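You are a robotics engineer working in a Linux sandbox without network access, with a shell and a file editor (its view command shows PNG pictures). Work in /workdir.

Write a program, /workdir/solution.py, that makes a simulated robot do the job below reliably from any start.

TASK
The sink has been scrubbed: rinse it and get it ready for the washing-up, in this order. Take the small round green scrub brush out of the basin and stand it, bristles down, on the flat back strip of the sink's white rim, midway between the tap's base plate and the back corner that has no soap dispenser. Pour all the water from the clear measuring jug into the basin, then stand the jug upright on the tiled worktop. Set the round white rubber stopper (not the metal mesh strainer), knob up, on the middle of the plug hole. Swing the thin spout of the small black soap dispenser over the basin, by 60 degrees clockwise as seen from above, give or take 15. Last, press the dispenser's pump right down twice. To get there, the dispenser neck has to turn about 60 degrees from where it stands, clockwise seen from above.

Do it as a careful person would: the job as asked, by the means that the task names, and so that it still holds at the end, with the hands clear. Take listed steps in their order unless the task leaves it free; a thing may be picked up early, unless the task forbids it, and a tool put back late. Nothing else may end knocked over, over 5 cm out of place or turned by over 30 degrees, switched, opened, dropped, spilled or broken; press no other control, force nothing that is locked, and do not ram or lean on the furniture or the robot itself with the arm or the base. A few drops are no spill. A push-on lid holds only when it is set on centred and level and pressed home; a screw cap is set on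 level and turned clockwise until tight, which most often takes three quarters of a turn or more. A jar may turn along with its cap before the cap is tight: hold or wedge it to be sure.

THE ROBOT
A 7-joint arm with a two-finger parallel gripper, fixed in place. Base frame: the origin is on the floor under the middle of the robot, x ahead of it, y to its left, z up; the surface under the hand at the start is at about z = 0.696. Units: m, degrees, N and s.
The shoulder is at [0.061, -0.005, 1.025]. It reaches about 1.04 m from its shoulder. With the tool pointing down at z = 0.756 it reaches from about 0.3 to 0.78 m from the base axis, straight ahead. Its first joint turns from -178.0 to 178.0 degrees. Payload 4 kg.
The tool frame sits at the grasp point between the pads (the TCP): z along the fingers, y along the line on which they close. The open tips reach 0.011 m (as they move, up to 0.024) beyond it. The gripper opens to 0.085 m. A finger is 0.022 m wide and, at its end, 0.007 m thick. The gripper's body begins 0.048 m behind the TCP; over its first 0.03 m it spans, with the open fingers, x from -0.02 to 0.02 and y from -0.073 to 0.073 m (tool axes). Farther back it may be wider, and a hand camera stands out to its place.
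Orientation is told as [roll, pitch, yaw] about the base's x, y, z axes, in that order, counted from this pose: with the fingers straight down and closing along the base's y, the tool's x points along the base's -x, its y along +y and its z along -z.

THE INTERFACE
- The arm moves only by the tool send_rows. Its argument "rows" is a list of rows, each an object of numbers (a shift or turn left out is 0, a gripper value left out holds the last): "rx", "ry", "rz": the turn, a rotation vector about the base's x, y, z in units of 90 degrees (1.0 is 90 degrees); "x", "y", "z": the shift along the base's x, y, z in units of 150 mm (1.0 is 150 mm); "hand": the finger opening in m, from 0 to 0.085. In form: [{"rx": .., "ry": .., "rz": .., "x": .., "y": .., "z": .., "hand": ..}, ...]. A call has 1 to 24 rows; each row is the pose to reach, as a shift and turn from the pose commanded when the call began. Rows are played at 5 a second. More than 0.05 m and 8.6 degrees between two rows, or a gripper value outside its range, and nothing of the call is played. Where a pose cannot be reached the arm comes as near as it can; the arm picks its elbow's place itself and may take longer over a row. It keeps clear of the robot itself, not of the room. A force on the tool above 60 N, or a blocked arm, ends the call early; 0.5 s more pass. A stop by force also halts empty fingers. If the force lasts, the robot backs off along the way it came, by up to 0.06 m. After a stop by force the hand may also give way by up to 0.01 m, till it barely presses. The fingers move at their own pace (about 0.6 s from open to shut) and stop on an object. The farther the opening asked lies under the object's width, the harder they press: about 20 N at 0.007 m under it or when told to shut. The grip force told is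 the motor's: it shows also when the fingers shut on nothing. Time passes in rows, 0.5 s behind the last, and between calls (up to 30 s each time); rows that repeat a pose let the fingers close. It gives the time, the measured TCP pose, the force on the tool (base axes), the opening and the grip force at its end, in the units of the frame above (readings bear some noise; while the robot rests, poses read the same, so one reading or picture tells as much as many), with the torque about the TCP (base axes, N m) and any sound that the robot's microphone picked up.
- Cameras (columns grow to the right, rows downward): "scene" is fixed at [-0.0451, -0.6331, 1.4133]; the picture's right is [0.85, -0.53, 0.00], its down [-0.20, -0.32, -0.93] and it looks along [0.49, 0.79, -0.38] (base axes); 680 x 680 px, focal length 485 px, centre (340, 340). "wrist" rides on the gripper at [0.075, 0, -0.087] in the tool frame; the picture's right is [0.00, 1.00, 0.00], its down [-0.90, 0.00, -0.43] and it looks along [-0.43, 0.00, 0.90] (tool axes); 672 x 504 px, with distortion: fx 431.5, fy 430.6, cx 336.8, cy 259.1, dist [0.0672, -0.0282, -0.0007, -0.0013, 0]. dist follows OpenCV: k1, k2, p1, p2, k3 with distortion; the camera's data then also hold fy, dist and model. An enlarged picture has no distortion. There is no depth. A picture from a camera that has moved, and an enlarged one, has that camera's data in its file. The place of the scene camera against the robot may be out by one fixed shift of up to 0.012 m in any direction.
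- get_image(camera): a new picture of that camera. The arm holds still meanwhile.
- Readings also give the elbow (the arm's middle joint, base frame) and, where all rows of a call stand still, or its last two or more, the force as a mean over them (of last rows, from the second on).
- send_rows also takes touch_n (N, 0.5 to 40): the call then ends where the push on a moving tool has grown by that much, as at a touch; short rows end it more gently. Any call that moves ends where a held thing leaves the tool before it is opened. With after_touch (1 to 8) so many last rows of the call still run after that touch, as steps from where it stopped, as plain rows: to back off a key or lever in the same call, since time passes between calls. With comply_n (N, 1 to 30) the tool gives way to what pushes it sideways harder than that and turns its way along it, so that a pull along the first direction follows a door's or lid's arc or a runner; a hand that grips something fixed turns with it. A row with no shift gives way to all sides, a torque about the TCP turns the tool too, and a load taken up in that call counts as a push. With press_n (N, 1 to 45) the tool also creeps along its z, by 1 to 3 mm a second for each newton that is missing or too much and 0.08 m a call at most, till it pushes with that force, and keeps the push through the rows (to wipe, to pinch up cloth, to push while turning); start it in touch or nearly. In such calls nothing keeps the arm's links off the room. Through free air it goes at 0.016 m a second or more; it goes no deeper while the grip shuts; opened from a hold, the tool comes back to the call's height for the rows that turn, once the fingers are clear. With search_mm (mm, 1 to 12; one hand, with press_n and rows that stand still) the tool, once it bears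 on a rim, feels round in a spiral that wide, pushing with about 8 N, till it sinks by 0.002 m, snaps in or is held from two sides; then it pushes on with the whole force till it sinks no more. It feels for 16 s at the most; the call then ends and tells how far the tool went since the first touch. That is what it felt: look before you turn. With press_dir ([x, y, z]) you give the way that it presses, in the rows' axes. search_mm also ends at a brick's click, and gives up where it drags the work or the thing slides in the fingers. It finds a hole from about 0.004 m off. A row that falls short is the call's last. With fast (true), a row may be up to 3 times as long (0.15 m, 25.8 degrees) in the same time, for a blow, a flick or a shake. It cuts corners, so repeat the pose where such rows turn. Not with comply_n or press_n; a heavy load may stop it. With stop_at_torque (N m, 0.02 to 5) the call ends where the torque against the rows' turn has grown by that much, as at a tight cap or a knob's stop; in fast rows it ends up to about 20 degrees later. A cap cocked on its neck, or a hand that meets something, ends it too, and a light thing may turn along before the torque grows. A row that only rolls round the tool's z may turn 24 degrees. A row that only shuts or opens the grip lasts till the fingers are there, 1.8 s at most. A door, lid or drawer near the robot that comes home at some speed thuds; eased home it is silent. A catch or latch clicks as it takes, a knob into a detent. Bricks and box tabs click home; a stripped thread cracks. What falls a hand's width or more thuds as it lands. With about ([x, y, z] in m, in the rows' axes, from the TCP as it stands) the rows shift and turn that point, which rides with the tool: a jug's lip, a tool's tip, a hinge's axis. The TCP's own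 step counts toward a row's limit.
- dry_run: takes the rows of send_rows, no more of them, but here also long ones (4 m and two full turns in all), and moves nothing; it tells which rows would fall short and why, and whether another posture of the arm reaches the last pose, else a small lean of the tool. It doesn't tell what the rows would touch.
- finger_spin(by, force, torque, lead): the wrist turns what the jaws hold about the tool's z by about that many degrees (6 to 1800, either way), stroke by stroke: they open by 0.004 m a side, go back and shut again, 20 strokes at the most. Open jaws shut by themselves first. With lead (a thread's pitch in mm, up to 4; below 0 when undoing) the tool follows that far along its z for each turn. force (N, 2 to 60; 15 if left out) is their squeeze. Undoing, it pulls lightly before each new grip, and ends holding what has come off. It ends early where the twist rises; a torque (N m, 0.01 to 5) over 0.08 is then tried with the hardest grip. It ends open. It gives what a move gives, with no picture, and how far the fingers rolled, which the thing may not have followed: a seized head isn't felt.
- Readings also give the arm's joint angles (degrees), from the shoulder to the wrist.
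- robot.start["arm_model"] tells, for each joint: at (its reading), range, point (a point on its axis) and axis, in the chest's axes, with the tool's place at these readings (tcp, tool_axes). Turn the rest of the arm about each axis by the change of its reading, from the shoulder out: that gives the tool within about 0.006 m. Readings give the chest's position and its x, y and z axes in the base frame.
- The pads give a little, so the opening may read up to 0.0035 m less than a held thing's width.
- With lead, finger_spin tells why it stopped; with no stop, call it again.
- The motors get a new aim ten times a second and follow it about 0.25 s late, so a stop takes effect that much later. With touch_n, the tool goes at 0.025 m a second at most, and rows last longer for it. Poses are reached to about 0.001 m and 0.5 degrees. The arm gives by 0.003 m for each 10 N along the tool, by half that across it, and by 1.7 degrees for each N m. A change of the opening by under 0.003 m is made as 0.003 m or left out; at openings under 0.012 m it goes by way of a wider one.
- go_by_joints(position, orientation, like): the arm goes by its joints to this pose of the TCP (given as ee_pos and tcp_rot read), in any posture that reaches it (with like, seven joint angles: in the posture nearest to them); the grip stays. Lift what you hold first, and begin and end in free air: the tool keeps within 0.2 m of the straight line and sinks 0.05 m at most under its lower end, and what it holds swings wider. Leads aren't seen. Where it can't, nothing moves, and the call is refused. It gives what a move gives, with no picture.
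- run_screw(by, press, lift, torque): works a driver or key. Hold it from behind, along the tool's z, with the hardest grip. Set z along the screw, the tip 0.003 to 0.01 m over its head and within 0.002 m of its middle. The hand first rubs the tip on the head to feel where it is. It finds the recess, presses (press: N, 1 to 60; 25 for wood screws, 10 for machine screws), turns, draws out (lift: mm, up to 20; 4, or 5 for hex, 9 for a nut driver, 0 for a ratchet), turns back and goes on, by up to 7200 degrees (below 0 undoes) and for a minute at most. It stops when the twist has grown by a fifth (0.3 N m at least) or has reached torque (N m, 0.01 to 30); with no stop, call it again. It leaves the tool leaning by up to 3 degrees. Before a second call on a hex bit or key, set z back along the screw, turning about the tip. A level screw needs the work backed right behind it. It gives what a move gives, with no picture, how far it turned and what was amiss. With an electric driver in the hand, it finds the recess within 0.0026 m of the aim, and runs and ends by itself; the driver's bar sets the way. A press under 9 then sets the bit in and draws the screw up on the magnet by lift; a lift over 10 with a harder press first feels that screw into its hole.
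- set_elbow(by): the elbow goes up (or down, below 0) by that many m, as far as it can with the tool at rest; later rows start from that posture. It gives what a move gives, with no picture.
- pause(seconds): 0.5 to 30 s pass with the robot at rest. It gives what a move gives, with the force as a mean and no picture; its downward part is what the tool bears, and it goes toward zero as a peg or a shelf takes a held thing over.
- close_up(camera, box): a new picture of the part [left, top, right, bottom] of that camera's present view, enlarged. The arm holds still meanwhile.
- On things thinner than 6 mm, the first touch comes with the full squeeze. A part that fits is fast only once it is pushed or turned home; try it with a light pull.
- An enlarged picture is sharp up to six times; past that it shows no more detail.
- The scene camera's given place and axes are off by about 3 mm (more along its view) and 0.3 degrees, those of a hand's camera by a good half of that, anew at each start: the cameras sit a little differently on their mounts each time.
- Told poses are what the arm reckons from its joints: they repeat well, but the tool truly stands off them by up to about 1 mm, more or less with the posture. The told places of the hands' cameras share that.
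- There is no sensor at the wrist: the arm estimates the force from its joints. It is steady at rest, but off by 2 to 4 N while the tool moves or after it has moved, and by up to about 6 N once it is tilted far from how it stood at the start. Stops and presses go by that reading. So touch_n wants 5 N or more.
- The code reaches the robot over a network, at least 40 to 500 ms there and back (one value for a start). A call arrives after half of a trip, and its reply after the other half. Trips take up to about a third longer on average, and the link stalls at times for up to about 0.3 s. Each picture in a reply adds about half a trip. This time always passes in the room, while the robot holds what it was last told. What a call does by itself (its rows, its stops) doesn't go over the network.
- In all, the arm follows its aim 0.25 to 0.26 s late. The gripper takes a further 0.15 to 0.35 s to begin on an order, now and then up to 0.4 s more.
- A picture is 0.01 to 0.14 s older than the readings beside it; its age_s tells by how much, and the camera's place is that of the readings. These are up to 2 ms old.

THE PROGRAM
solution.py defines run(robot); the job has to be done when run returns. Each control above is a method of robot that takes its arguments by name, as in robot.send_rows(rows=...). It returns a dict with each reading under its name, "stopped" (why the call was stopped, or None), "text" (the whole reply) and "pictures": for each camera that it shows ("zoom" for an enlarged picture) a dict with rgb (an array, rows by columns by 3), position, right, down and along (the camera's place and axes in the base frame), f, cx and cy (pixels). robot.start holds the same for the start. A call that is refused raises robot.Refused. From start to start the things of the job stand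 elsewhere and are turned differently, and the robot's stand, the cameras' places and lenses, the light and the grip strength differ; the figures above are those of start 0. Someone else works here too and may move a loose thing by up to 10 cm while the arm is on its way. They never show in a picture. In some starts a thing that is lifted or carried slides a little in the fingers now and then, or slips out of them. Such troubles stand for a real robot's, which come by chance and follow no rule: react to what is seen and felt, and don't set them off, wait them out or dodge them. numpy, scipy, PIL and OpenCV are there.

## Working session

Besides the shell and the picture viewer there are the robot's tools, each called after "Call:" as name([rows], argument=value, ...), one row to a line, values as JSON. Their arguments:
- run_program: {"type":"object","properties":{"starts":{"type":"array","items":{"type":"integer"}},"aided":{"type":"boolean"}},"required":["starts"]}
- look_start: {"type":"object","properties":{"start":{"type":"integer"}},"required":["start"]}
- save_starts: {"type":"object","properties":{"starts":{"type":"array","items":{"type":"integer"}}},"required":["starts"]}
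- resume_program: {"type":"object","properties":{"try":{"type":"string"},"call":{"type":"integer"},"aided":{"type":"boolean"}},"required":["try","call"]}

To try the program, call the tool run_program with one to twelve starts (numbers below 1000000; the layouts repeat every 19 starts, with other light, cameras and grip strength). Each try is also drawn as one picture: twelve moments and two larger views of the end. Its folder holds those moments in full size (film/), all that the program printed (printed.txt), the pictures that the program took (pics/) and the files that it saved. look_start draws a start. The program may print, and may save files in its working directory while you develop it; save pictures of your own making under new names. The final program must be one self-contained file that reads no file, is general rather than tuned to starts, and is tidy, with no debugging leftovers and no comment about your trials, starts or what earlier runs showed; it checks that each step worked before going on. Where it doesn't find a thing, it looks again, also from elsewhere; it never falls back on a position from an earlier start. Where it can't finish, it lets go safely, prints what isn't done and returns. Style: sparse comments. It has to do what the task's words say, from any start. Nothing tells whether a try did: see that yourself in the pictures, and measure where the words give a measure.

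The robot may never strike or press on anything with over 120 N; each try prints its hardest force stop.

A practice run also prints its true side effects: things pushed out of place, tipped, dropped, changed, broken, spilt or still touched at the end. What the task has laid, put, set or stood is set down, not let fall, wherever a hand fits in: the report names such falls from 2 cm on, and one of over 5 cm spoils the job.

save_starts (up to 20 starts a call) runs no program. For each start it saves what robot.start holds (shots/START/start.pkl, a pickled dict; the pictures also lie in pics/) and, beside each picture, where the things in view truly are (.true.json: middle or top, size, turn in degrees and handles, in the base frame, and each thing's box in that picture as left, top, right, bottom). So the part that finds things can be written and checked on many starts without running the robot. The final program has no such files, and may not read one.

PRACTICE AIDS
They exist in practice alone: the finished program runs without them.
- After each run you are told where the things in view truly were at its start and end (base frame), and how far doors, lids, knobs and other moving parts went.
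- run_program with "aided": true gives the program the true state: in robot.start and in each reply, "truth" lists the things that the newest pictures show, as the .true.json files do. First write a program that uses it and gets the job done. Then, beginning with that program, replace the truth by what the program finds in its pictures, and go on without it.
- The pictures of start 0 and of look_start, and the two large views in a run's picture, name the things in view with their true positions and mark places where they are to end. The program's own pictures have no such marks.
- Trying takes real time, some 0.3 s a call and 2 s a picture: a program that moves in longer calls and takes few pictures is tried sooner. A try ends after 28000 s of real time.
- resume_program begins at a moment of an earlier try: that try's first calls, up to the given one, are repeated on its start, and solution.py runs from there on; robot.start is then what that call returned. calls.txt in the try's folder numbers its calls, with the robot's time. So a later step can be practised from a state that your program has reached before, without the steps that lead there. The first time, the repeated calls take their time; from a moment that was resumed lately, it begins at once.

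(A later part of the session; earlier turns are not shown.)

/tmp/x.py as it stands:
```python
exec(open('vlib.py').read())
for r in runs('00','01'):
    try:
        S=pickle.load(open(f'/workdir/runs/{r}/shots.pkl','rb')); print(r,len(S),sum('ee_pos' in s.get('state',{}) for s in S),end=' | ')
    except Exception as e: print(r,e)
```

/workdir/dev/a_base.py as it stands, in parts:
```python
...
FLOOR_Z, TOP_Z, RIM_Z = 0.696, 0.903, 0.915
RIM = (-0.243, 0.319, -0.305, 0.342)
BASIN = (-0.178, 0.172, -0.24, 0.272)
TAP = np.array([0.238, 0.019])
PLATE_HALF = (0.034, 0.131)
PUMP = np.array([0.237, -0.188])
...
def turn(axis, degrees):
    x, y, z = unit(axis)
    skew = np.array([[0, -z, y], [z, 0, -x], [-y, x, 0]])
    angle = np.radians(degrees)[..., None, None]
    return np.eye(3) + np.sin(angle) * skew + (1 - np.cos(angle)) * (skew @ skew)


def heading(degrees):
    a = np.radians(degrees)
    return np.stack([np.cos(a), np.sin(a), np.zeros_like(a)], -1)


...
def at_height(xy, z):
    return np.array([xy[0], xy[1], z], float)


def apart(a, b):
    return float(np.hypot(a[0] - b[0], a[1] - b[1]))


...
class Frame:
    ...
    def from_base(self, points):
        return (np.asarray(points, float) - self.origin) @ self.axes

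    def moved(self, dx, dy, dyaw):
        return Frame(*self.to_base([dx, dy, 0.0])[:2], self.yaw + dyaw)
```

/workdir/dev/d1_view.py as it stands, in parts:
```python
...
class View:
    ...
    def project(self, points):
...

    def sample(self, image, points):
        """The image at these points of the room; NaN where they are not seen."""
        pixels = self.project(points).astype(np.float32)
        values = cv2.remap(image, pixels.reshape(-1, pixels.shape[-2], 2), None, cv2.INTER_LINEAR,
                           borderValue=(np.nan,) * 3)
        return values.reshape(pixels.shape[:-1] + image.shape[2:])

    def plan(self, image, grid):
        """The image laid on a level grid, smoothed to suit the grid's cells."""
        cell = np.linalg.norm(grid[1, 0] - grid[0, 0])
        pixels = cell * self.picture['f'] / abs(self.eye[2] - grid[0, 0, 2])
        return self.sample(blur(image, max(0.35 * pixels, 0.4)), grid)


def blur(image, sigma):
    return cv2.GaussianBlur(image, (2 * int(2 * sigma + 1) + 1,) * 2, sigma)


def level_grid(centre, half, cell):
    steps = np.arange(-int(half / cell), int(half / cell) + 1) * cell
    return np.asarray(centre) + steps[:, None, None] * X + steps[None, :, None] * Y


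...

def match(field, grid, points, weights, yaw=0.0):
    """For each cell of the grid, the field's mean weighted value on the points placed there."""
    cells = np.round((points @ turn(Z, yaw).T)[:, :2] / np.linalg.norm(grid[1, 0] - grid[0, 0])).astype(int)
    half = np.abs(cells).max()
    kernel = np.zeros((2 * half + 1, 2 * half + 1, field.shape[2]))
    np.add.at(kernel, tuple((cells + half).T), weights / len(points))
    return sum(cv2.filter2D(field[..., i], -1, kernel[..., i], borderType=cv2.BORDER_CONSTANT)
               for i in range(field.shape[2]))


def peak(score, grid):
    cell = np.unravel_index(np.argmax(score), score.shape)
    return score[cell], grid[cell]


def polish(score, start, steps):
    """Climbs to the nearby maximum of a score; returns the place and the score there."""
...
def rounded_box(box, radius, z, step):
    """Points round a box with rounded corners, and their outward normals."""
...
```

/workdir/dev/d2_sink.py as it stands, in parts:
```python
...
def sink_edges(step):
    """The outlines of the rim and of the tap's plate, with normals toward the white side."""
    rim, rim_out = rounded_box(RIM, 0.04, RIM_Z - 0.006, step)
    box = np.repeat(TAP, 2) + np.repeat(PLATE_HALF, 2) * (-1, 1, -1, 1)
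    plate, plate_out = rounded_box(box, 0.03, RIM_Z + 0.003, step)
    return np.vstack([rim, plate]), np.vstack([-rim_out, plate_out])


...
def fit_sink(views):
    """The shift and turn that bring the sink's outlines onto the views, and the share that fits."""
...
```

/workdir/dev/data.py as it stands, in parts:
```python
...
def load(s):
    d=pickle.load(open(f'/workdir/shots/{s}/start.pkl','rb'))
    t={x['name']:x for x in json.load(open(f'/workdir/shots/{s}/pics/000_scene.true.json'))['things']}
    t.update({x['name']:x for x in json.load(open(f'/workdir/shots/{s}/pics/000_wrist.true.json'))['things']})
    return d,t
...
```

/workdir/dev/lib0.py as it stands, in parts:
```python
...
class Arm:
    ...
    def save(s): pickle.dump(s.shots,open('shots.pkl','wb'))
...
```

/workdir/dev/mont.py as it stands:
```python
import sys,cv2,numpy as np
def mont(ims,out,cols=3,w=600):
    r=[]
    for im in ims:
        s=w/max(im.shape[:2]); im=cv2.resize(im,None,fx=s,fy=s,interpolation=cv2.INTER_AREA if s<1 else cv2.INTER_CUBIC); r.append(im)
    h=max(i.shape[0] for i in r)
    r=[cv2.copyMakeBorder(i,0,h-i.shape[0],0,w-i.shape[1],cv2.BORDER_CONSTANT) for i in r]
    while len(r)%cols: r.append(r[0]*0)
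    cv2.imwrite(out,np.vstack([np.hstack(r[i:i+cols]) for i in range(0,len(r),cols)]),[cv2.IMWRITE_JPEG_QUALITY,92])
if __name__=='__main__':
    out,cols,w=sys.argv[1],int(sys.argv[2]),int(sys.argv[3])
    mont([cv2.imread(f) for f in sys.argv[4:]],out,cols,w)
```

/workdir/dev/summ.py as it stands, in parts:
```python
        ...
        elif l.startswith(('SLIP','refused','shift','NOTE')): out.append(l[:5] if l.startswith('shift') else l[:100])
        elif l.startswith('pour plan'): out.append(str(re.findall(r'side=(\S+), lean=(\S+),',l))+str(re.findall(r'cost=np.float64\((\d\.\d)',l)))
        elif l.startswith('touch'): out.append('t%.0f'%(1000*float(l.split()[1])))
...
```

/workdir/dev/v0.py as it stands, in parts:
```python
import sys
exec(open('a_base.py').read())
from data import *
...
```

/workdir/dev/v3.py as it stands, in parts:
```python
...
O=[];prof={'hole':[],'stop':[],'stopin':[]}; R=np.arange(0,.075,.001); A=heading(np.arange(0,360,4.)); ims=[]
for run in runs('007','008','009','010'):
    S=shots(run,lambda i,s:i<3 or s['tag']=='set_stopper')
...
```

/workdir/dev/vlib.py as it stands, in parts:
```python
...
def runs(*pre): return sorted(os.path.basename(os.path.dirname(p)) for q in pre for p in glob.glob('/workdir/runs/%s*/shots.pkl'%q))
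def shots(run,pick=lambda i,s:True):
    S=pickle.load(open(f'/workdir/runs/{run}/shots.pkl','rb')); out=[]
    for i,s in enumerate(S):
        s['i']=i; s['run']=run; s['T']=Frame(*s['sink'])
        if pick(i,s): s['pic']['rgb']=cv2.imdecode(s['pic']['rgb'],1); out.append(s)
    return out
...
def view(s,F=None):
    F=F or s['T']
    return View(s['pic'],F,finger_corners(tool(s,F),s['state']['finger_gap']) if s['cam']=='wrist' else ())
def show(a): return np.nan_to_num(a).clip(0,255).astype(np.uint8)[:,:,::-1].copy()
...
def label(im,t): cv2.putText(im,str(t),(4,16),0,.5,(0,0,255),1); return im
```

```bash
cd /workdir/dev && PYTHONPATH=. python3 /tmp/x.py
```

```text
Traceback (most recent call last):
  File "/tmp/x.py", line 1, in <module>
    exec(open('vlib.py').read())
    ~~~~^^^^^^^^^^^^^^^^^^^^^^^^
  File "<string>", line 3, in <module>
  File "<string>", line 8, in <module>
ModuleNotFoundError: No module named 'cv2'
```

```bash
cd /workdir/dev && cp /tmp/x.py x.py && python3 x.py
```

```text
002_start12 13 0 | 005_start11 31 0 | 007_start0 44 44 | 007_start11 39 38 | 008_start20 41 41 | 008_start21 41 41 | 008_start22 41 41 | 008_start23 41 41 | 008_start24 41 41 | 008_start25 41 41 | 009_start26 41 41 | 009_start27 46 46 | 009_start28 41 41 | 009_start29 44 44 | 009_start32 41 41 | 009_start33 41 41 | 009_start34 41 41 | 009_start35 41 41 | 009_start36 41 41 | 009_start37 41 41 | 010_start28 48 48 | 010_start31 46 46 | 010_start33 46 46 | 010_start39 46 46 | 010_start40 46 46 | 
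```

```bash
cd /workdir/dev && sed -i "s/runs('007','008','009','010')/runs('008','009','010')/" v3.py && python3 v3.py 2>&1 | grep -v -i warn
```

```text
  k=m&(nr@d>.95); print(nm,'normal',n,'%.1f'%np.nanmedian(O[:,k]),np.isfinite(O[:,k]).sum(),end='; ')
rim normal +x nan 0; rim normal -x 0.0 1458; rim normal +y -4.0 925; rim normal -y -3.0 969; rim normal ++ nan 0; rim normal +- -5.5 4; rim normal -+ -8.0 76; rim normal -- -2.0 63; 
plate normal +x -3.5 807; plate normal -x 2.5 973; plate normal +y -1.0 156; plate normal -y -0.5 116; plate normal ++ -6.0 78; plate normal +- -5.7 58; plate normal -+ -0.7 78; plate normal -- -0.5 58; 
hole [-117, -118, -113, -89, -85, -83, -83, -91, -95, -98, -101, -97, -91, -76, -67, -64, -65, -65, -57, -49, -44, -42, -41, -39, -37, -36, -35, -33, -30, -29, -30, -30, -31, -31, -31, -32, -30, -25, -21, -15, -10, -8, -5, -5, -3, -2, -1, 0, 1, 2, 3, 3, 3, 2, 0, -8, -12, -12, -7, -1, 1, 2, 3, 4, 5, 5, 6, 6, 6, 6, 7, 7, 7, 7, 7]
stop [10, 10, 10, 10, 10, 10, 10, 10, 10, 9, 8, 3, -7, -11, -16, -13, -11, -8, -5, -3, -2, -2, -2, -1, -1, -2, -3, -6, -6, -9, -3, -3, 0, 1, 2, 2, 2, 2, 1, -3, -4, -9, -7, -4, -3, -2, 0, 0, 0, 0, -1, -3, -6, -10, -11, -5, -2, 0, -2, -8, -29, -41, -43, -41, -39, -39, -39, -38, -38, -38, -38, -37, -37, -37, -38]
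stopin [6, 6, 7, 6, 6, 6, 6, 6, 6, 6, 4, -1, -9, -12, -16, -13, -13, -10, -9, -8, -7, -6, -5, -5, -5, -6, -7, -8, -10, -7, -5, -3, -3, -1, 0, 0, 0, 0, -1, -3, -4, -8, -5, -3, -3, -1, 0, 0, 0, -1, -2, -4, -7, -7, -8, -4, -1, 1, 0, 0, 0, 3, 5, 7, 9, 10, 12, 13, 14, 14, 14, 15, 15, 16, 16]
```

View /workdir/my/a.png

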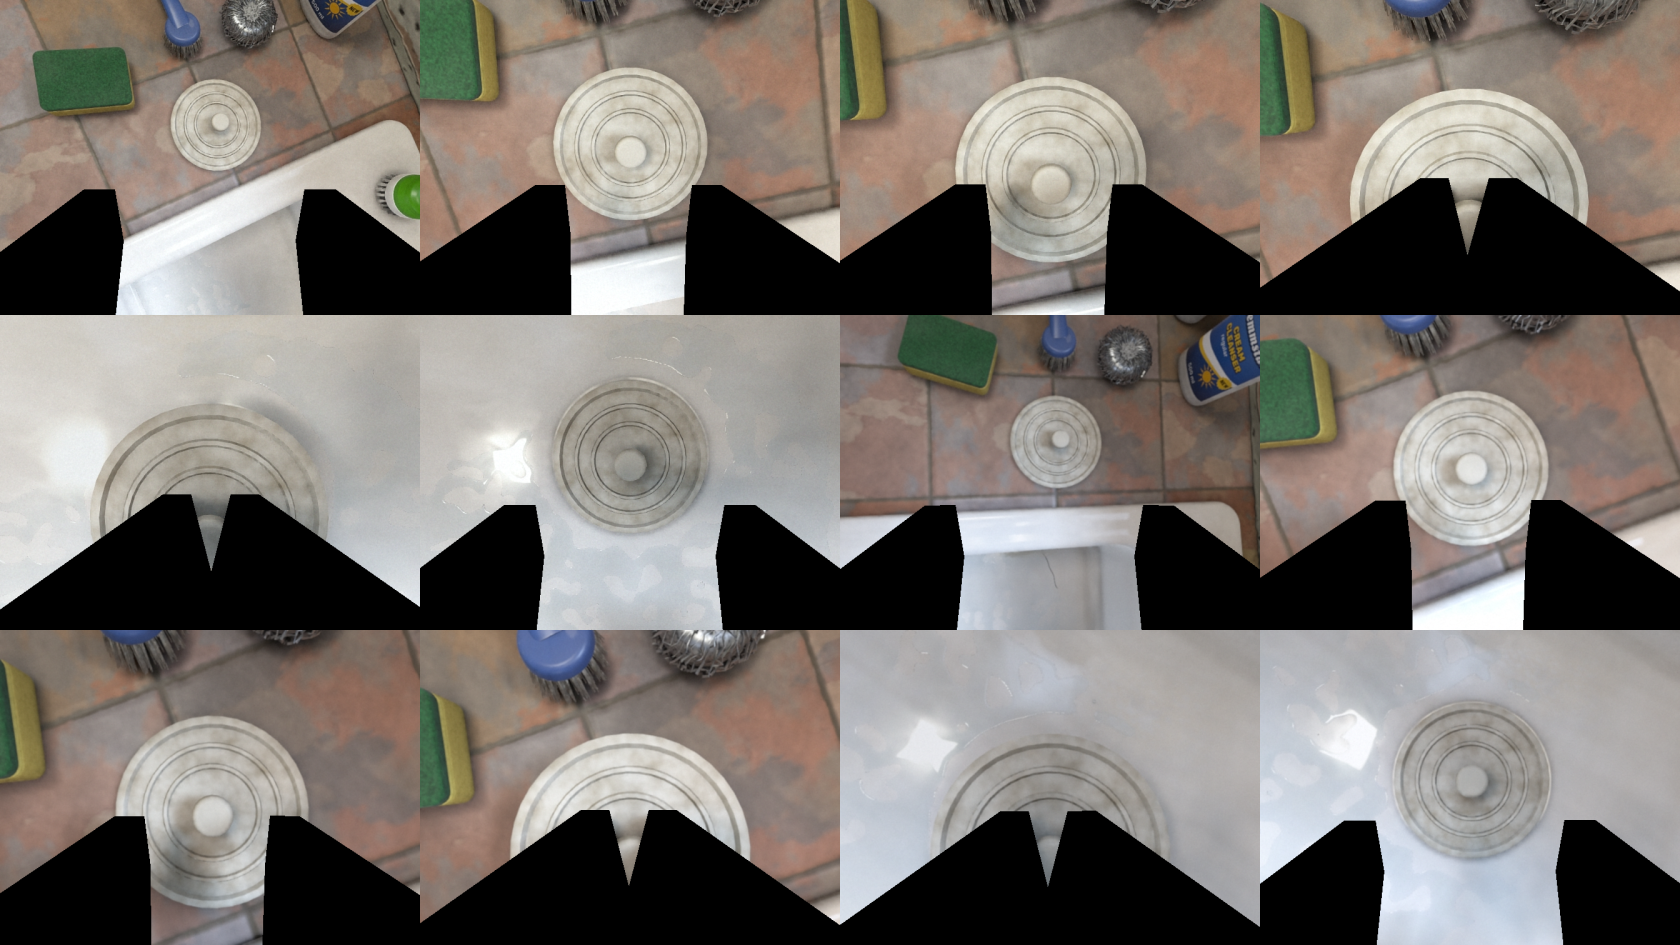

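```bash
cd /workdir/dev && python3 - <<'EOF'
s=open('a_base.py').read()
s=s.replace("RIM = (-0.243, 0.319, -0.305, 0.342)","RIM = (-0.243, 0.319, -0.309, 0.345)")
open('a_base.py','w').write(s)
s=open('d2_sink.py').read()
s=s.replace("rounded_box(RIM, 0.04,","rounded_box(RIM, 0.032,")
s=s.replace("""    box = np.repeat(TAP, 2) + np.repeat(PLATE_HALF, 2) * (-1, 1, -1, 1)
    plate, plate_out = rounded_box(box, 0.03,""","""    plate, plate_out = rounded_box(PLATE, 0.032,""")
open('d2_sink.py','w').write(s)
s=open('a_base.py').read()
s=s.replace("PLATE_HALF = (0.034, 0.131)","PLATE = (0.202, 0.269, -0.111, 0.149)")
open('a_base.py','w').write(s)
s=open('d1_view.py').read()
s=s.replace('''def match(field''','''def lines(plan, sigma, enough):
    """Thin dark lines, as (cos, sin) of twice their normal's heading; bright ones count negative."""
    (xx, xy), (_, yy) = map(np.gradient, np.gradient(blur(plan, sigma)))
    field = np.nan_to_num(np.stack([xx - yy, 2 * xy], -1))
    return field / np.maximum(np.linalg.norm(field, axis=-1, keepdims=True), enough)


def doubled(normals):
    x, y = normals[:, 0], normals[:, 1]
    return np.column_stack([x * x - y * y, 2 * x * y])


def match(field''')
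s+='''

def overlap(view, mask, parts):
    """How well the outlines of convex parts (sets of points) cover a mask that is NaN where unseen: 0 to 1."""
    drawn = np.zeros(mask.shape, np.uint8)
    for part in parts:
        cv2.fillConvexPoly(drawn, cv2.convexHull((16 * view.project(part)).astype(np.int32)), 255, cv2.LINE_AA, 4)
    left, top, width, height = cv2.boundingRect(drawn)
    box = np.s_[max(top - height // 2, 0):top + 3 * height // 2 + 1, max(left - width // 2, 0):left + 3 * width // 2 + 1]
    drawn, mask = drawn[box] / np.float32(255), mask[box]
    return np.nansum(np.minimum(drawn, mask)) / (np.nansum(np.maximum(drawn, mask)) + 1)


def lathed(profile):
    """Points on the body that a profile of (radius, height) makes when spun about z."""
    return np.vstack([radius * heading(np.arange(0, 360, 12)) + height * Z for radius, height in profile])
'''
s=s.replace('''    def sample(self''','''    def under(self, pixel, z):
        """Where the line of sight through a pixel meets a height."""
        camera = np.array([[self.picture['f'], 0, self.picture['cx']], [0, self.picture['f'], self.picture['cy']], [0, 0, 1]])
        x, y = cv2.undistortPoints(np.array([[pixel]], float), camera, self.picture.get('dist')).ravel()
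        sight = np.array([x, y, 1]) @ self.axes
        return self.eye + sight * (z - self.eye[2]) / min(sight[2], -0.2)

    def sample(self''')
open('d1_view.py','w').write(s)
EOF
cat > v4.py <<'EOF'
exec(open('vlib.py').read())
def green(v):
    r,g,b=np.moveaxis(blur(v.rgb,.7),-1,0)
    return np.clip((g-np.maximum(r,b))/(g+15)/.1-1.0,0,1)
D=[];ims=[]
for run in runs('008','009','010'):
    for s in shots(run,lambda i,s:i in (3,4,5,8) and 'palm scrub brush' in s['seen'] and s['state']['finger_gap']>.08):
        t=s['truth']['palm scrub brush']; v=view(s); D.append((v,green(v),at_height(s['T'].from_base(t['centre']),t['foot_top_z'][0]),s))
        if len(ims)<12 and s['i'] in (5,8):
            u=v.project(D[-1][2]+.03*Z).astype(int); b=np.s_[max(u[1]-90,0):u[1]+90,u[0]-90:u[0]+90]
            ims+=[cv2.resize(show(v.rgb)[b],(180,180)),cv2.resize(show(np.dstack([D[-1][1]]*3)*255)[b],(180,180))]
mont(ims,'../my/a.png',6,250)
D=D[::2]
def dome(p):
    r,z0,z1,top=p
    return lathed([(r,z0)]+[(r*np.cos(a),z1+(top-z1)*np.sin(a)) for a in np.radians([0,20,40,60,80])])
p,sc=polish(lambda p:np.mean([overlap(v,m,[dome(p)+c]) for v,m,c,_ in D]),(.027,.028,.034,.054),(.002,)*4)
print(p,sc)
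for v,m,c,s in D[::2]:
    q,sc=polish(lambda q:overlap(v,m,[dome(p)+at_height(q,c[2])]),c[:2],(.002,.002)); print(s['run'],s['i'],c[2],((q-c[:2])*1000).round(1),round(sc,3),end=' | ')
EOF
python3 v4.py
```

```text
[0.0289 0.0298 0.03   0.0565] 0.899079442024231
008_start20 3 0.696 [-1.  2.] 0.939 | 008_start21 3 0.696 [-4.   2.2] 0.932 | 008_start22 3 0.696 [-1.4  1.1] 0.928 | 008_start23 3 0.696 [-0.5 -0.6] 0.929 | 008_start24 3 0.696 [0.4 2.7] 0.923 | 008_start25 3 0.696 [0.4 0.4] 0.939 | 009_start26 3 0.696 [-1.7  3.6] 0.927 | 009_start27 3 0.696 [-1.2 -0.5] 0.926 | 009_start28 3 0.696 [ 0.1 -0.5] 0.933 | 009_start29 3 0.696 [-0.1  1.7] 0.929 | 009_start32 3 0.696 [ 1.5 -2.2] 0.929 | 009_start33 3 0.696 [ 2.8 -2.4] 0.925 | 009_start34 3 0.696 [-1.2 -0.2] 0.927 | 009_start35 3 0.696 [-2.8  2.4] 0.929 | 009_start36 3 0.696 [-0.3 -0.2] 0.936 | 009_start37 3 0.696 [0.9 0.2] 0.928 | 010_start28 3 0.696 [-0.1 -0.5] 0.935 | 010_start31 4 0.696 [0.1 0.7] 0.932 | 010_start33 4 0.696 [ 3.5 -0.5] 0.929 | 010_start39 4 0.696 [0.1 0.3] 0.942 | 010_start40 4 0.696 [ 2.2 -0.5] 0.954 | 
```

View /workdir/my/a.png

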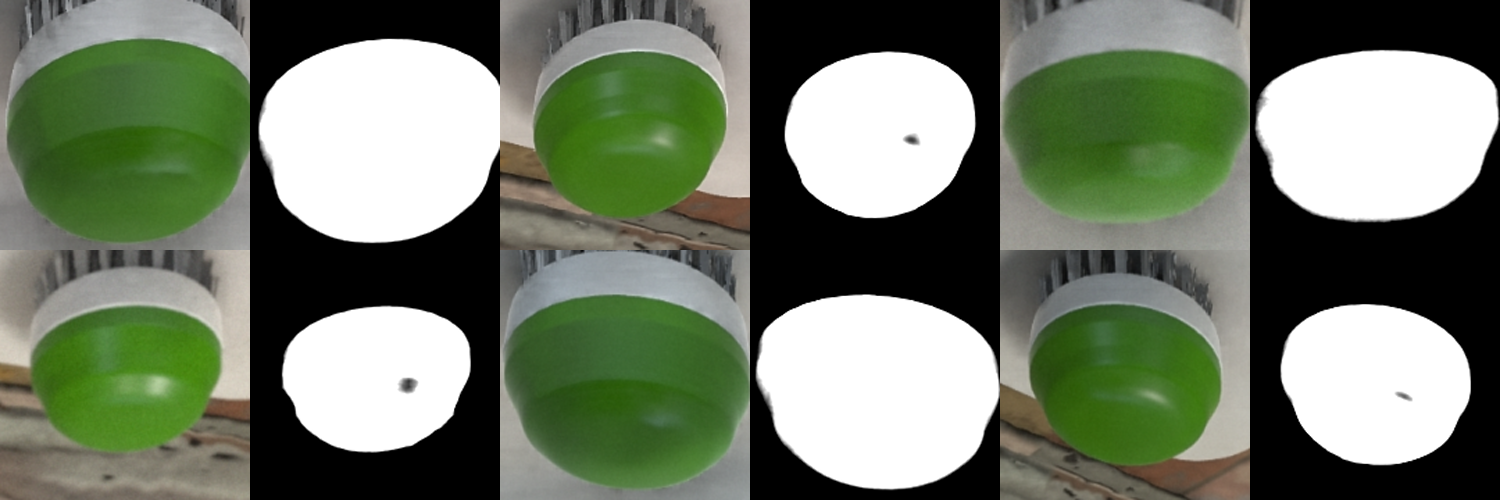

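```bash
cd /workdir/dev && cat >> vlib.py <<'EOF'
def true_jug(s):
    t=s['truth']['measuring jug']; yaw=t['yaw']-s['T'].yaw
    return s['T'].from_base(t['centre'])-.014*heading(yaw),yaw
def standing(i,s): return s['tag']=='rinse' and s['cam']=='wrist' and s['state']['finger_gap']>.07 and 'measuring jug' in s['seen'] and s['truth']['measuring jug']['tilt']<1
EOF
cat > v5.py <<'EOF'
exec(open('vlib.py').read())
acc={z:[] for z in (1.047,1.035,1.02,.905)}; ims=[]
for run in runs('008','009','010'):
    for s in shots(run,standing):
        v=view(s); c,yaw=true_jug(s)
        for z in acc:
            g=level_grid(at_height((0,0),z),.125,.0005)@turn(Z,yaw).T+at_height(c,0)
            p=v.plan(v.light,g); acc[z].append((p-blur(p,8)).astype(np.float16)[::1,::1])
    acc={z:a for z,a in acc.items()}
for z,a in acc.items():
    m=np.zeros(a[0].shape,np.float32); n=m.copy(); q=m.copy()
    for p in a: m+=np.nan_to_num(p); n+=np.isfinite(p); q+=np.nan_to_num(np.abs(p))
    m/=n+1; q/=n+1
    if z==1.047: np.save('/tmp/rim.npy',m)
    ims.append(label(show(np.dstack([128+m*1500]*3)),z))
    if z in (1.035,1.02): ims.append(label(show(np.dstack([q*3500]*3)),z))
print(len(a)); mont(ims,'../my/a.png',3,500)
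m=np.load('/tmp/rim.npy'); R=np.arange(.05,.08,.0001)
print([(a,round(R[sum(ndimage.map_coordinates(m,[250+R*np.cos(np.radians(a))/.0005,250+k*R*np.sin(np.radians(a))/.0005],order=1) for k in (1,-1)).argmax()]*1000,1)) for a in list(range(0,130,20))+list(range(130,181,4))])
EOF
python3 v5.py | sed 's/np.float64//g'
```

```text
198
[(0, (58.5)), (20, (58.0)), (40, (58.1)), (60, (58.4)), (80, (58.9)), (100, (59.6)), (120, (59.8)), (130, (59.6)), (134, (59.7)), (138, (59.7)), (142, (59.7)), (146, (59.9)), (150, (60.2)), (154, (60.7)), (158, (62.0)), (162, (63.6)), (166, (65.9)), (170, (68.1)), (174, (70.0)), (178, (71.1))]
```

View /workdir/my/a.png

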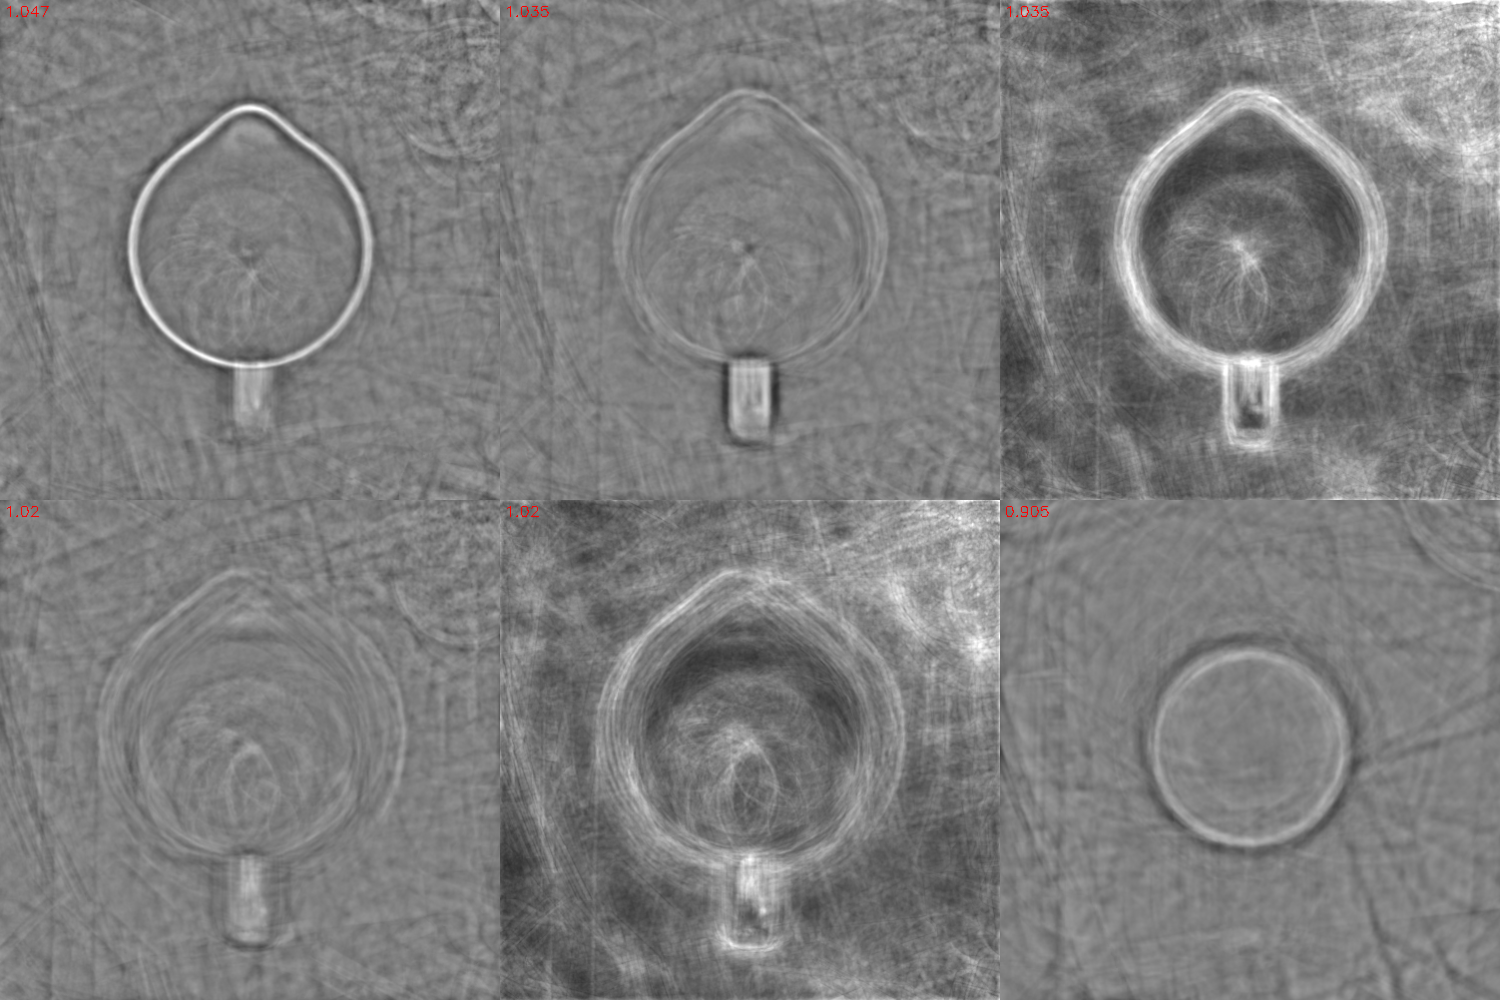

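```bash
cd /workdir/dev && cat > d3_things.py <<'EOF'


# ---------------------------------------------------------------- finding brush, stopper and plug hole

DOME = lathed([(0.028, 0.0295), (0.022, 0.049), (0.012, 0.054)])
STOPPER_RINGS = (0.0285, 0.041, 0.0535)
FLANGE_RING = 0.0565


def ground(place):
    """The height of the surface at a place."""
    for box, z in ((BASIN, FLOOR_Z), (RIM, RIM_Z)):
        if box[0] < place[0] < box[1] and box[2] < place[1] < box[3]:
            return z
    return TOP_Z


def green_mask(view):
    red, green, blue = np.moveaxis(blur(view.rgb, 0.7), -1, 0)
    return np.clip(10 * (green - np.maximum(red, blue)) / (green + 15) - 1.5, 0, 1)


def spot_brush(view):
    """Where the brush stands upright in a view, or None."""
    mask = green_mask(view)
    _, _, stats, middles = cv2.connectedComponentsWithStats((mask > 0.5).astype(np.uint8))
    found = [(0.8, None)]
    for middle in middles[1:][stats[1:, cv2.CC_STAT_AREA] > 250]:
        for z in (FLOOR_Z, TOP_Z, RIM_Z):
            guess = view.under(middle, z + 0.04)
            if ground(guess) == z:
                xy, fit = polish(lambda xy: overlap(view, mask, [DOME + at_height(xy, z)]), guess[:2], (0.003, 0.003))
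                found.append((fit, at_height(xy, z)))
    return max(found, key=lambda entry: entry[0])[::-1]


def ring_fits(view, grid, radii):
    """For each radius, how well a thin dark ring round each cell of the grid shows."""
    plan = view.plan(view.light, grid)
    field, seen = lines(plan, 1.0, 0.008), np.isfinite(plan)[..., None].astype(np.float32)
    circle = heading(np.arange(0, 360, 1.5))
    return np.array([match(field, grid, radius * circle, doubled(circle))
                     / np.maximum(match(seen, grid, radius * circle, np.ones((len(circle), 1))), 0.5) for radius in radii])


def spot_stopper(view):
    """Where the stopper lies knob up in a view, or None."""
    found = [(0.1, None)]
    for z in (FLOOR_Z, TOP_Z):
        grid = level_grid(view.under((336, 200), z + 0.005), min(0.75 * (view.eye[2] - z), 0.3), 0.001)
        fits = ring_fits(view, grid, STOPPER_RINGS)
        fit, place = peak(0.5 * (fits.min(0) + fits.mean(0)), grid)
        if abs(ground(place) - z) < 0.02:
            found.append((fit, at_height(place, z)))
    return max(found, key=lambda entry: entry[0])[::-1]


def spot_plug_hole(view):
    grid = level_grid(FLOOR_Z * Z, 0.12, 0.001)
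    near = np.linalg.norm(grid[..., :2], axis=2) < 0.03
    fit, place = peak(ring_fits(view, grid, [FLANGE_RING])[0] * near, grid)
    return place, fit
EOF
cat > v6.py <<'EOF'
exec(open('vlib.py').read())
import collections
R=collections.defaultdict(list); rng=np.random.default_rng(0)
for run in runs(*sys.argv[2:])[int(sys.argv[1])::2]:
    S=shots(run,lambda i,s:s['cam']=='wrist' and s['state']['finger_gap']>.055 and s['state']['grip_force']<5)
    F=S[0]['T'].moved(*rng.uniform(-.02,.02,2),rng.uniform(-2.5,2.5))
    ch,fit=fit_sink([view(s,F) for s in S[:2]]); F=F.moved(*ch); T=S[0]['T']
    R['sink'].append((*(T.from_base(F.origin)[:2]*1000),F.yaw-T.yaw,fit))
    p,fit=spot_plug_hole(view(S[2])); R['hole'].append((*p[:2]*1000,fit))
    for s in S:
        if s['tag'] not in('survey','stand_brush','set_stopper') and s['i']%3: continue
        v=view(s)
        for nm,key,f in (('brush','palm scrub brush',spot_brush),('stopper','rubber sink stopper',spot_stopper)):
            t0=time.time(); p,fit=f(v); R['time '+nm].append((time.time()-t0,))
            t=s['truth'].get(key); c=T.from_base(t['centre'])
            due=s['tag']=={'brush':'stand_brush','stopper':'set_stopper'}[nm] and key in s['seen']
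            if p is not None and apart(p,c)>.008: R['false '+nm].append((fit,)); 
            if p is not None and apart(p,c)>.008 and fit>(.8 if nm=='brush' else .22): print('false',nm,run,s['i'],p,c,fit)
            if due and (p is None or apart(p,c)>.008): print('miss',nm,run,s['i'],p,c,fit)
            elif due: R[nm+(' far' if np.linalg.norm(v.eye-c)>.27 else ' near')].append((*(p-c)[:2]*1000,fit))
for k,a in sorted(R.items()):
    a=np.array(a); print(k,len(a),'mean',a.mean(0).round(2),'sd',a.std(0).round(2),'min',a.min(0).round(2),'max',a.max(0).round(2))
EOF
export OMP_NUM_THREADS=1 OPENBLAS_NUM_THREADS=1; (python3 v6.py 0 008 009 010 > /tmp/a.txt 2>&1 & python3 v6.py 1 008 009 010 > /tmp/b.txt 2>&1; wait); cat /tmp/a.txt /tmp/b.txt | cut -c1-200 | head -60
```

```text
Traceback (most recent call last):
  File "/workdir/dev/v6.py", line 14, in <module>
    t0=time.time(); p,fit=f(v); R['time '+nm].append((time.time()-t0,))
                          ~^^^
  File "<string>", line 51, in spot_stopper
  File "<string>", line 39, in ring_fits
  File "<string>", line 43, in plan
IndexError: index 1 is out of bounds for axis 0 with size 0
Traceback (most recent call last):
  File "/workdir/dev/v6.py", line 14, in <module>
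    t0=time.time(); p,fit=f(v); R['time '+nm].append((time.time()-t0,))
                          ~^^^
  File "<string>", line 51, in spot_stopper
  File "<string>", line 39, in ring_fits
  File "<string>", line 43, in plan
IndexError: index 1 is out of bounds for axis 0 with size 0
```

```bash
cd /workdir/dev && sed -i 's/min(0.75 \* (view.eye\[2\] - z), 0.3), 0.001)/np.clip(0.75 * (view.eye[2] - z), 0.12, 0.3), 0.001)/' d3_things.py
export OMP_NUM_THREADS=1 OPENBLAS_NUM_THREADS=1; (python3 v6.py 0 008 009 010 > /tmp/a.txt 2>&1 & python3 v6.py 1 008 009 010 > /tmp/b.txt 2>&1; wait); cat /tmp/a.txt /tmp/b.txt | cut -c1-200 | head -60
```

```text
false stopper 008_start20 12 [-0.2906  0.4923  0.903 ] [0.057 0.429 0.917] 0.23157233
false stopper 008_start20 21 [-0.2699  0.3252  0.903 ] [0.057 0.429 0.917] 0.24695861
false stopper 008_start20 33 [ 0.399  -0.3858  0.903 ] [0.001 0.    0.71 ] 0.23792833
false stopper 008_start22 9 [-0.278   0.3374  0.903 ] [0.057 0.429 0.917] 0.22896445
false stopper 008_start22 21 [-0.2783  0.3381  0.903 ] [0.057 0.429 0.917] 0.23720333
false stopper 008_start22 33 [ 0.313  -0.3834  0.903 ] [0.002 0.    0.71 ] 0.24038759
false stopper 008_start22 39 [ 0.2986 -0.0274  0.903 ] [0.002 0.    0.71 ] 0.22193941
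false stopper 008_start24 9 [0.0306 0.8702 0.903 ] [0.057 0.429 0.917] 0.25387412
false stopper 008_start24 21 [-0.2802  0.337   0.903 ] [0.057 0.429 0.917] 0.2644343
false brush 008_start24 25 [-0.0508  0.5145  0.903 ] [0.251 0.245 0.942] 0.8510707020759583
false brush 008_start24 26 [-0.0486  0.5155  0.903 ] [0.251 0.245 0.942] 0.8750442862510681
false stopper 009_start26 0 [0.3696 0.0867 0.903 ] [0.057 0.429 0.917] 0.22054541
false stopper 009_start26 9 [-0.2717  0.3236  0.903 ] [0.057 0.429 0.917] 0.22458838
false stopper 009_start26 21 [-0.28    0.3372  0.903 ] [0.057 0.429 0.917] 0.22690848
false brush 009_start26 25 [-0.0516  0.516   0.903 ] [0.249 0.243 0.942] 0.8374392986297607
false brush 009_start26 26 [-0.0507  0.5161  0.903 ] [0.249 0.243 0.942] 0.8548744320869446
false stopper 009_start28 9 [-0.2673  0.3221  0.903 ] [0.057 0.429 0.917] 0.29415253
false stopper 009_start28 12 [0.034  0.8687 0.903 ] [0.057 0.429 0.917] 0.25339013
false stopper 009_start28 21 [-0.2475  0.8661  0.903 ] [0.057 0.429 0.917] 0.2483002
false stopper 009_start28 33 [ 0.3203 -0.3712  0.903 ] [0.   0.   0.71] 0.24893337
false stopper 009_start32 0 [ 0.1542 -0.4117  0.903 ] [0.057 0.429 0.917] 0.2391905
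false stopper 009_start32 9 [-0.0184  0.9132  0.903 ] [0.057 0.429 0.917] 0.24478972
false stopper 009_start32 21 [-0.2     0.8487  0.903 ] [0.057 0.429 0.917] 0.22562571
false stopper 009_start32 33 [ 0.3972 -0.3879  0.903 ] [0.001 0.001 0.71 ] 0.22272682
false stopper 009_start34 8 [0.3278 0.3645 0.903 ] [0.057 0.429 0.917] 0.3296348
false stopper 009_start34 9 [0.0317 0.8743 0.903 ] [0.057 0.429 0.917] 0.24718653
false stopper 009_start34 21 [-0.2787  0.3385  0.903 ] [0.057 0.429 0.917] 0.22298984
false stopper 009_start36 0 [ 0.1507 -0.4081  0.903 ] [0.0573 0.4292 0.917 ] 0.2263641
false stopper 009_start36 8 [0.1804 0.3993 0.903 ] [0.0573 0.4292 0.917 ] 0.23097867
false stopper 009_start36 9 [-0.35    0.3803  0.903 ] [0.0573 0.4292 0.917 ] 0.24408561
false stopper 009_start36 12 [-0.063   0.5342  0.903 ] [0.0573 0.4292 0.917 ] 0.25167358
false stopper 009_start36 21 [0.0346 0.8729 0.903 ] [0.0573 0.4292 0.917 ] 0.25027758
false brush 009_start36 25 [-0.0459  0.52    0.903 ] [0.2496 0.244  0.942 ] 0.8344983458518982
false stopper 009_start36 39 [ 0.3947 -0.3869  0.903 ] [ 0.0014 -0.      0.71  ] 0.22430456
false stopper 010_start28 6 [-0.002  -0.0038  0.696 ] [0.057 0.429 0.917] 0.28643724
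false stopper 010_start28 10 [0.3734 0.2299 0.903 ] [0.057 0.429 0.917] 0.24885091
false stopper 010_start28 12 [0.0234 0.8791 0.903 ] [0.057 0.429 0.917] 0.25522888
false stopper 010_start28 18 [0.0096 0.7807 0.903 ] [0.057 0.429 0.917] 0.22461596
false stopper 010_start28 30 [-0.2609  0.5286  0.903 ] [0.057 0.429 0.917] 0.2375013
false stopper 010_start33 0 [ 0.194  -0.4193  0.903 ] [0.057 0.429 0.917] 0.22117332
false stopper 010_start33 8 [0.3335 0.276  0.903 ] [0.057 0.429 0.917] 0.2564928
false stopper 010_start33 18 [-0.2703  0.3137  0.903 ] [0.057 0.429 0.917] 0.269147
false stopper 010_start40 0 [ 0.1562 -0.4118  0.903 ] [0.057 0.429 0.917] 0.23609401
false stopper 010_start40 8 [0.3337 0.3639 0.903 ] [0.057 0.429 0.917] 0.245023
false stopper 010_start40 9 [-0.2686  0.321   0.903 ] [0.057 0.429 0.917] 0.2696718
false stopper 010_start40 36 [ 0.3934 -0.3852  0.903 ] [0.001 0.001 0.71 ] 0.22232917
brush far 11 mean [-0.01  0.31  0.93] sd [1.31 1.86 0.01] min [-1.55 -2.18  0.92] max [2.24 3.42 0.94]
brush near 35 mean [-0.46  0.74  0.93] sd [1.72 1.09 0.02] min [-2.72 -1.39  0.88] max [5.26 3.62 0.98]
false brush 5 mean [0.85] sd [0.01] min [0.83] max [0.88]
false stopper 99 mean [0.2] sd [0.05] min [0.11] max [0.33]
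hole 11 mean [0.36 0.18 0.97] sd [1.55 1.64 0.04] min [-2.   -2.    0.86] max [3. 3. 1.]
sink 11 mean [-0.21 -1.04  0.28  0.75] sd [1.6  1.85 0.22 0.05] min [-3.19 -4.35 -0.02  0.68] max [2.37 1.28 0.65 0.8 ]
stopper far 11 mean [-0.6  -1.13  0.47] sd [1.18 1.13 0.05] min [-3.21 -3.09  0.38] max [0.92 1.11 0.54]
stopper near 33 mean [-0.21 -0.39  0.49] sd [1.6  1.25 0.19] min [-3.89 -3.4   0.26] max [2.34 2.4  0.81]
time brush 191 mean [0.02] sd [0.01] min [0.] max [0.08]
time stopper 191 mean [0.34] sd [0.17] min [0.05] max [0.77]
false stopper 008_start21 8 [0.3205 0.3607 0.903 ] [0.057 0.429 0.917] 0.2743333
false stopper 008_start21 21 [-0.2708  0.3248  0.903 ] [0.057 0.429 0.917] 0.2539266
false stopper 008_start21 33 [ 0.3943 -0.3852  0.903 ] [0.002 0.001 0.71 ] 0.22079879
false stopper 008_start21 39 [ 0.1176 -0.1955  0.696 ] [0.002 0.001 0.71 ] 0.22965461
```

```bash
cd /workdir/dev && cat > v7.py <<'EOF'
exec(open('vlib.py').read())
D=[];C=[];SP=[]
for run in runs('008','009','010'):
    for s in shots(run,lambda i,s:s['tag']=='set_stopper' and 'rubber sink stopper' in s['seen'] and s['state']['grip_force']<5 or i in (3,4,8)):
        v=view(s)
        if s['tag']=='set_stopper':
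            t=s['truth']['rubber sink stopper']; D.append((v.picture,s,at_height(s['T'].from_base(t['centre']),t['foot_top_z'][0])))
            c=v.sample(blur(v.rgb,3),np.array([[-.06,.53,.93]]))[0]
            if np.isfinite(c).all() and c[1]>c[0]*1.1: SP.append(c/c[1])
        else:
            t=s['truth']['palm scrub brush']; c=v.sample(blur(v.rgb,3),s['T'].from_base(t['centre'])[None]+.02*Z)[0]
            if np.isfinite(c).all(): C.append(c/c[1])
for a in (C,SP): a=np.array(a); print(a.mean(0),a.min(0),a.max(0))
circle=heading(np.arange(0,360,3.)); V=[]
for p,s,c in D[1::3]:
    v=view(s); V.append((v,blur(v.light,.8),c))
def line(v,im,P,N,w):
    a,m,b=v.sample(im,P+np.array([-1,0,1])[:,None,None]*w*N); return np.nanmean(np.tanh(((a+b)/2-m)/.05))
for r in (.0285,.041,.0535):
    print(r)
    for z in (.002,.004,.006,.008,.010,.012):
        print('  ',z,[round(float(np.nanmean([line(v,im,c+z*Z+(r+d)*circle,circle,.002) for v,im,c in V])),2) for d in np.arange(-.003,.0031,.0005)])
EOF
python3 v7.py
```

```text
[0.5995 1.     0.3466] [0.5269 1.     0.1484] [0.6657 1.     0.5283]
[0.6056 1.     0.667 ] [0.5575 1.     0.622 ] [0.7619 1.     0.7395]
0.0285
   0.002 [-0.25, -0.21, -0.13, -0.0, 0.09, 0.14, 0.16, 0.08, 0.03, -0.03, -0.01, 0.01, 0.01]
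   0.004 [-0.22, -0.17, -0.08, 0.04, 0.11, 0.16, 0.16, 0.09, 0.0, -0.04, -0.03, -0.0, 0.0]
   0.006 [-0.19, -0.11, -0.02, 0.07, 0.15, 0.18, 0.12, 0.05, -0.04, -0.07, -0.04, 0.0, 0.01]
   0.008 [-0.15, -0.05, 0.06, 0.13, 0.18, 0.14, 0.06, -0.04, -0.08, -0.06, -0.02, 0.04, 0.0]
   0.01 [-0.11, 0.02, 0.09, 0.15, 0.16, 0.08, -0.01, -0.08, -0.08, -0.02, 0.01, 0.02, -0.07]
   0.012 [-0.03, 0.06, 0.11, 0.17, 0.09, 0.03, -0.06, -0.09, -0.04, -0.0, 0.02, -0.04, -0.14]
0.041
   0.002 [-0.27, -0.24, -0.2, -0.15, -0.05, 0.04, 0.14, 0.17, 0.14, 0.09, -0.01, -0.03, -0.02]
   0.004 [-0.25, -0.2, -0.17, -0.09, 0.0, 0.11, 0.19, 0.19, 0.12, 0.01, -0.07, -0.08, -0.04]
   0.006 [-0.21, -0.17, -0.1, 0.0, 0.09, 0.2, 0.19, 0.13, 0.01, -0.11, -0.1, -0.05, 0.04]
   0.008 [-0.17, -0.12, -0.0, 0.07, 0.17, 0.19, 0.12, 0.01, -0.12, -0.11, -0.06, 0.02, 0.07]
   0.01 [-0.14, -0.01, 0.06, 0.15, 0.18, 0.11, 0.02, -0.1, -0.11, -0.06, 0.01, 0.07, -0.02]
   0.012 [-0.03, 0.05, 0.12, 0.16, 0.1, 0.02, -0.08, -0.1, -0.06, 0.01, 0.06, -0.01, -0.11]
0.0535
   0.002 [-0.27, -0.24, -0.2, -0.14, -0.04, 0.08, 0.17, 0.24, 0.28, 0.21, 0.07, -0.09, -0.29]
   0.004 [-0.26, -0.21, -0.15, -0.06, 0.09, 0.19, 0.26, 0.3, 0.25, 0.1, -0.08, -0.29, -0.51]
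   0.006 [-0.22, -0.15, -0.06, 0.07, 0.2, 0.28, 0.3, 0.25, 0.11, -0.08, -0.3, -0.53, -0.65]
   0.008 [-0.15, -0.06, 0.07, 0.18, 0.26, 0.28, 0.23, 0.1, -0.09, -0.32, -0.52, -0.61, -0.65]
   0.01 [-0.06, 0.06, 0.17, 0.24, 0.26, 0.19, 0.06, -0.12, -0.32, -0.48, -0.57, -0.6, -0.54]
   0.012 [0.06, 0.16, 0.22, 0.25, 0.17, 0.03, -0.15, -0.33, -0.47, -0.54, -0.55, -0.5, -0.35]
```

```bash
cd /workdir/dev && cat > x.py <<'EOF'
exec(open('vlib.py').read())
ims=[]
for run in ('008_start20','009_start33','010_start31'):
    S=shots(run,lambda i,s:s['tag']=='set_stopper' and 'rubber sink stopper' in s['seen'] and s['state']['grip_force']<5)
    for s in (S[0],S[1],S[2],S[-1]):
        v=view(s); t=s['truth']['rubber sink stopper']; c=at_height(s['T'].from_base(t['centre']),t['foot_top_z'][0]+.005)
        g=level_grid(c,.07,.00035); im=show(np.dstack([v.plan(v.rgb[...,k],g) for k in range(3)]))
        for r in STOPPER_RINGS:
            for a in heading(np.arange(0,360,15.)): cv2.circle(im,(int(200+r*a[1]/.00035),int(200+r*a[0]/.00035)),1,(0,0,255),-1)
        ims.append(im)
mont(ims,'../my/a.png',4,400)
EOF
python3 x.py
```

```text
(no output)
```

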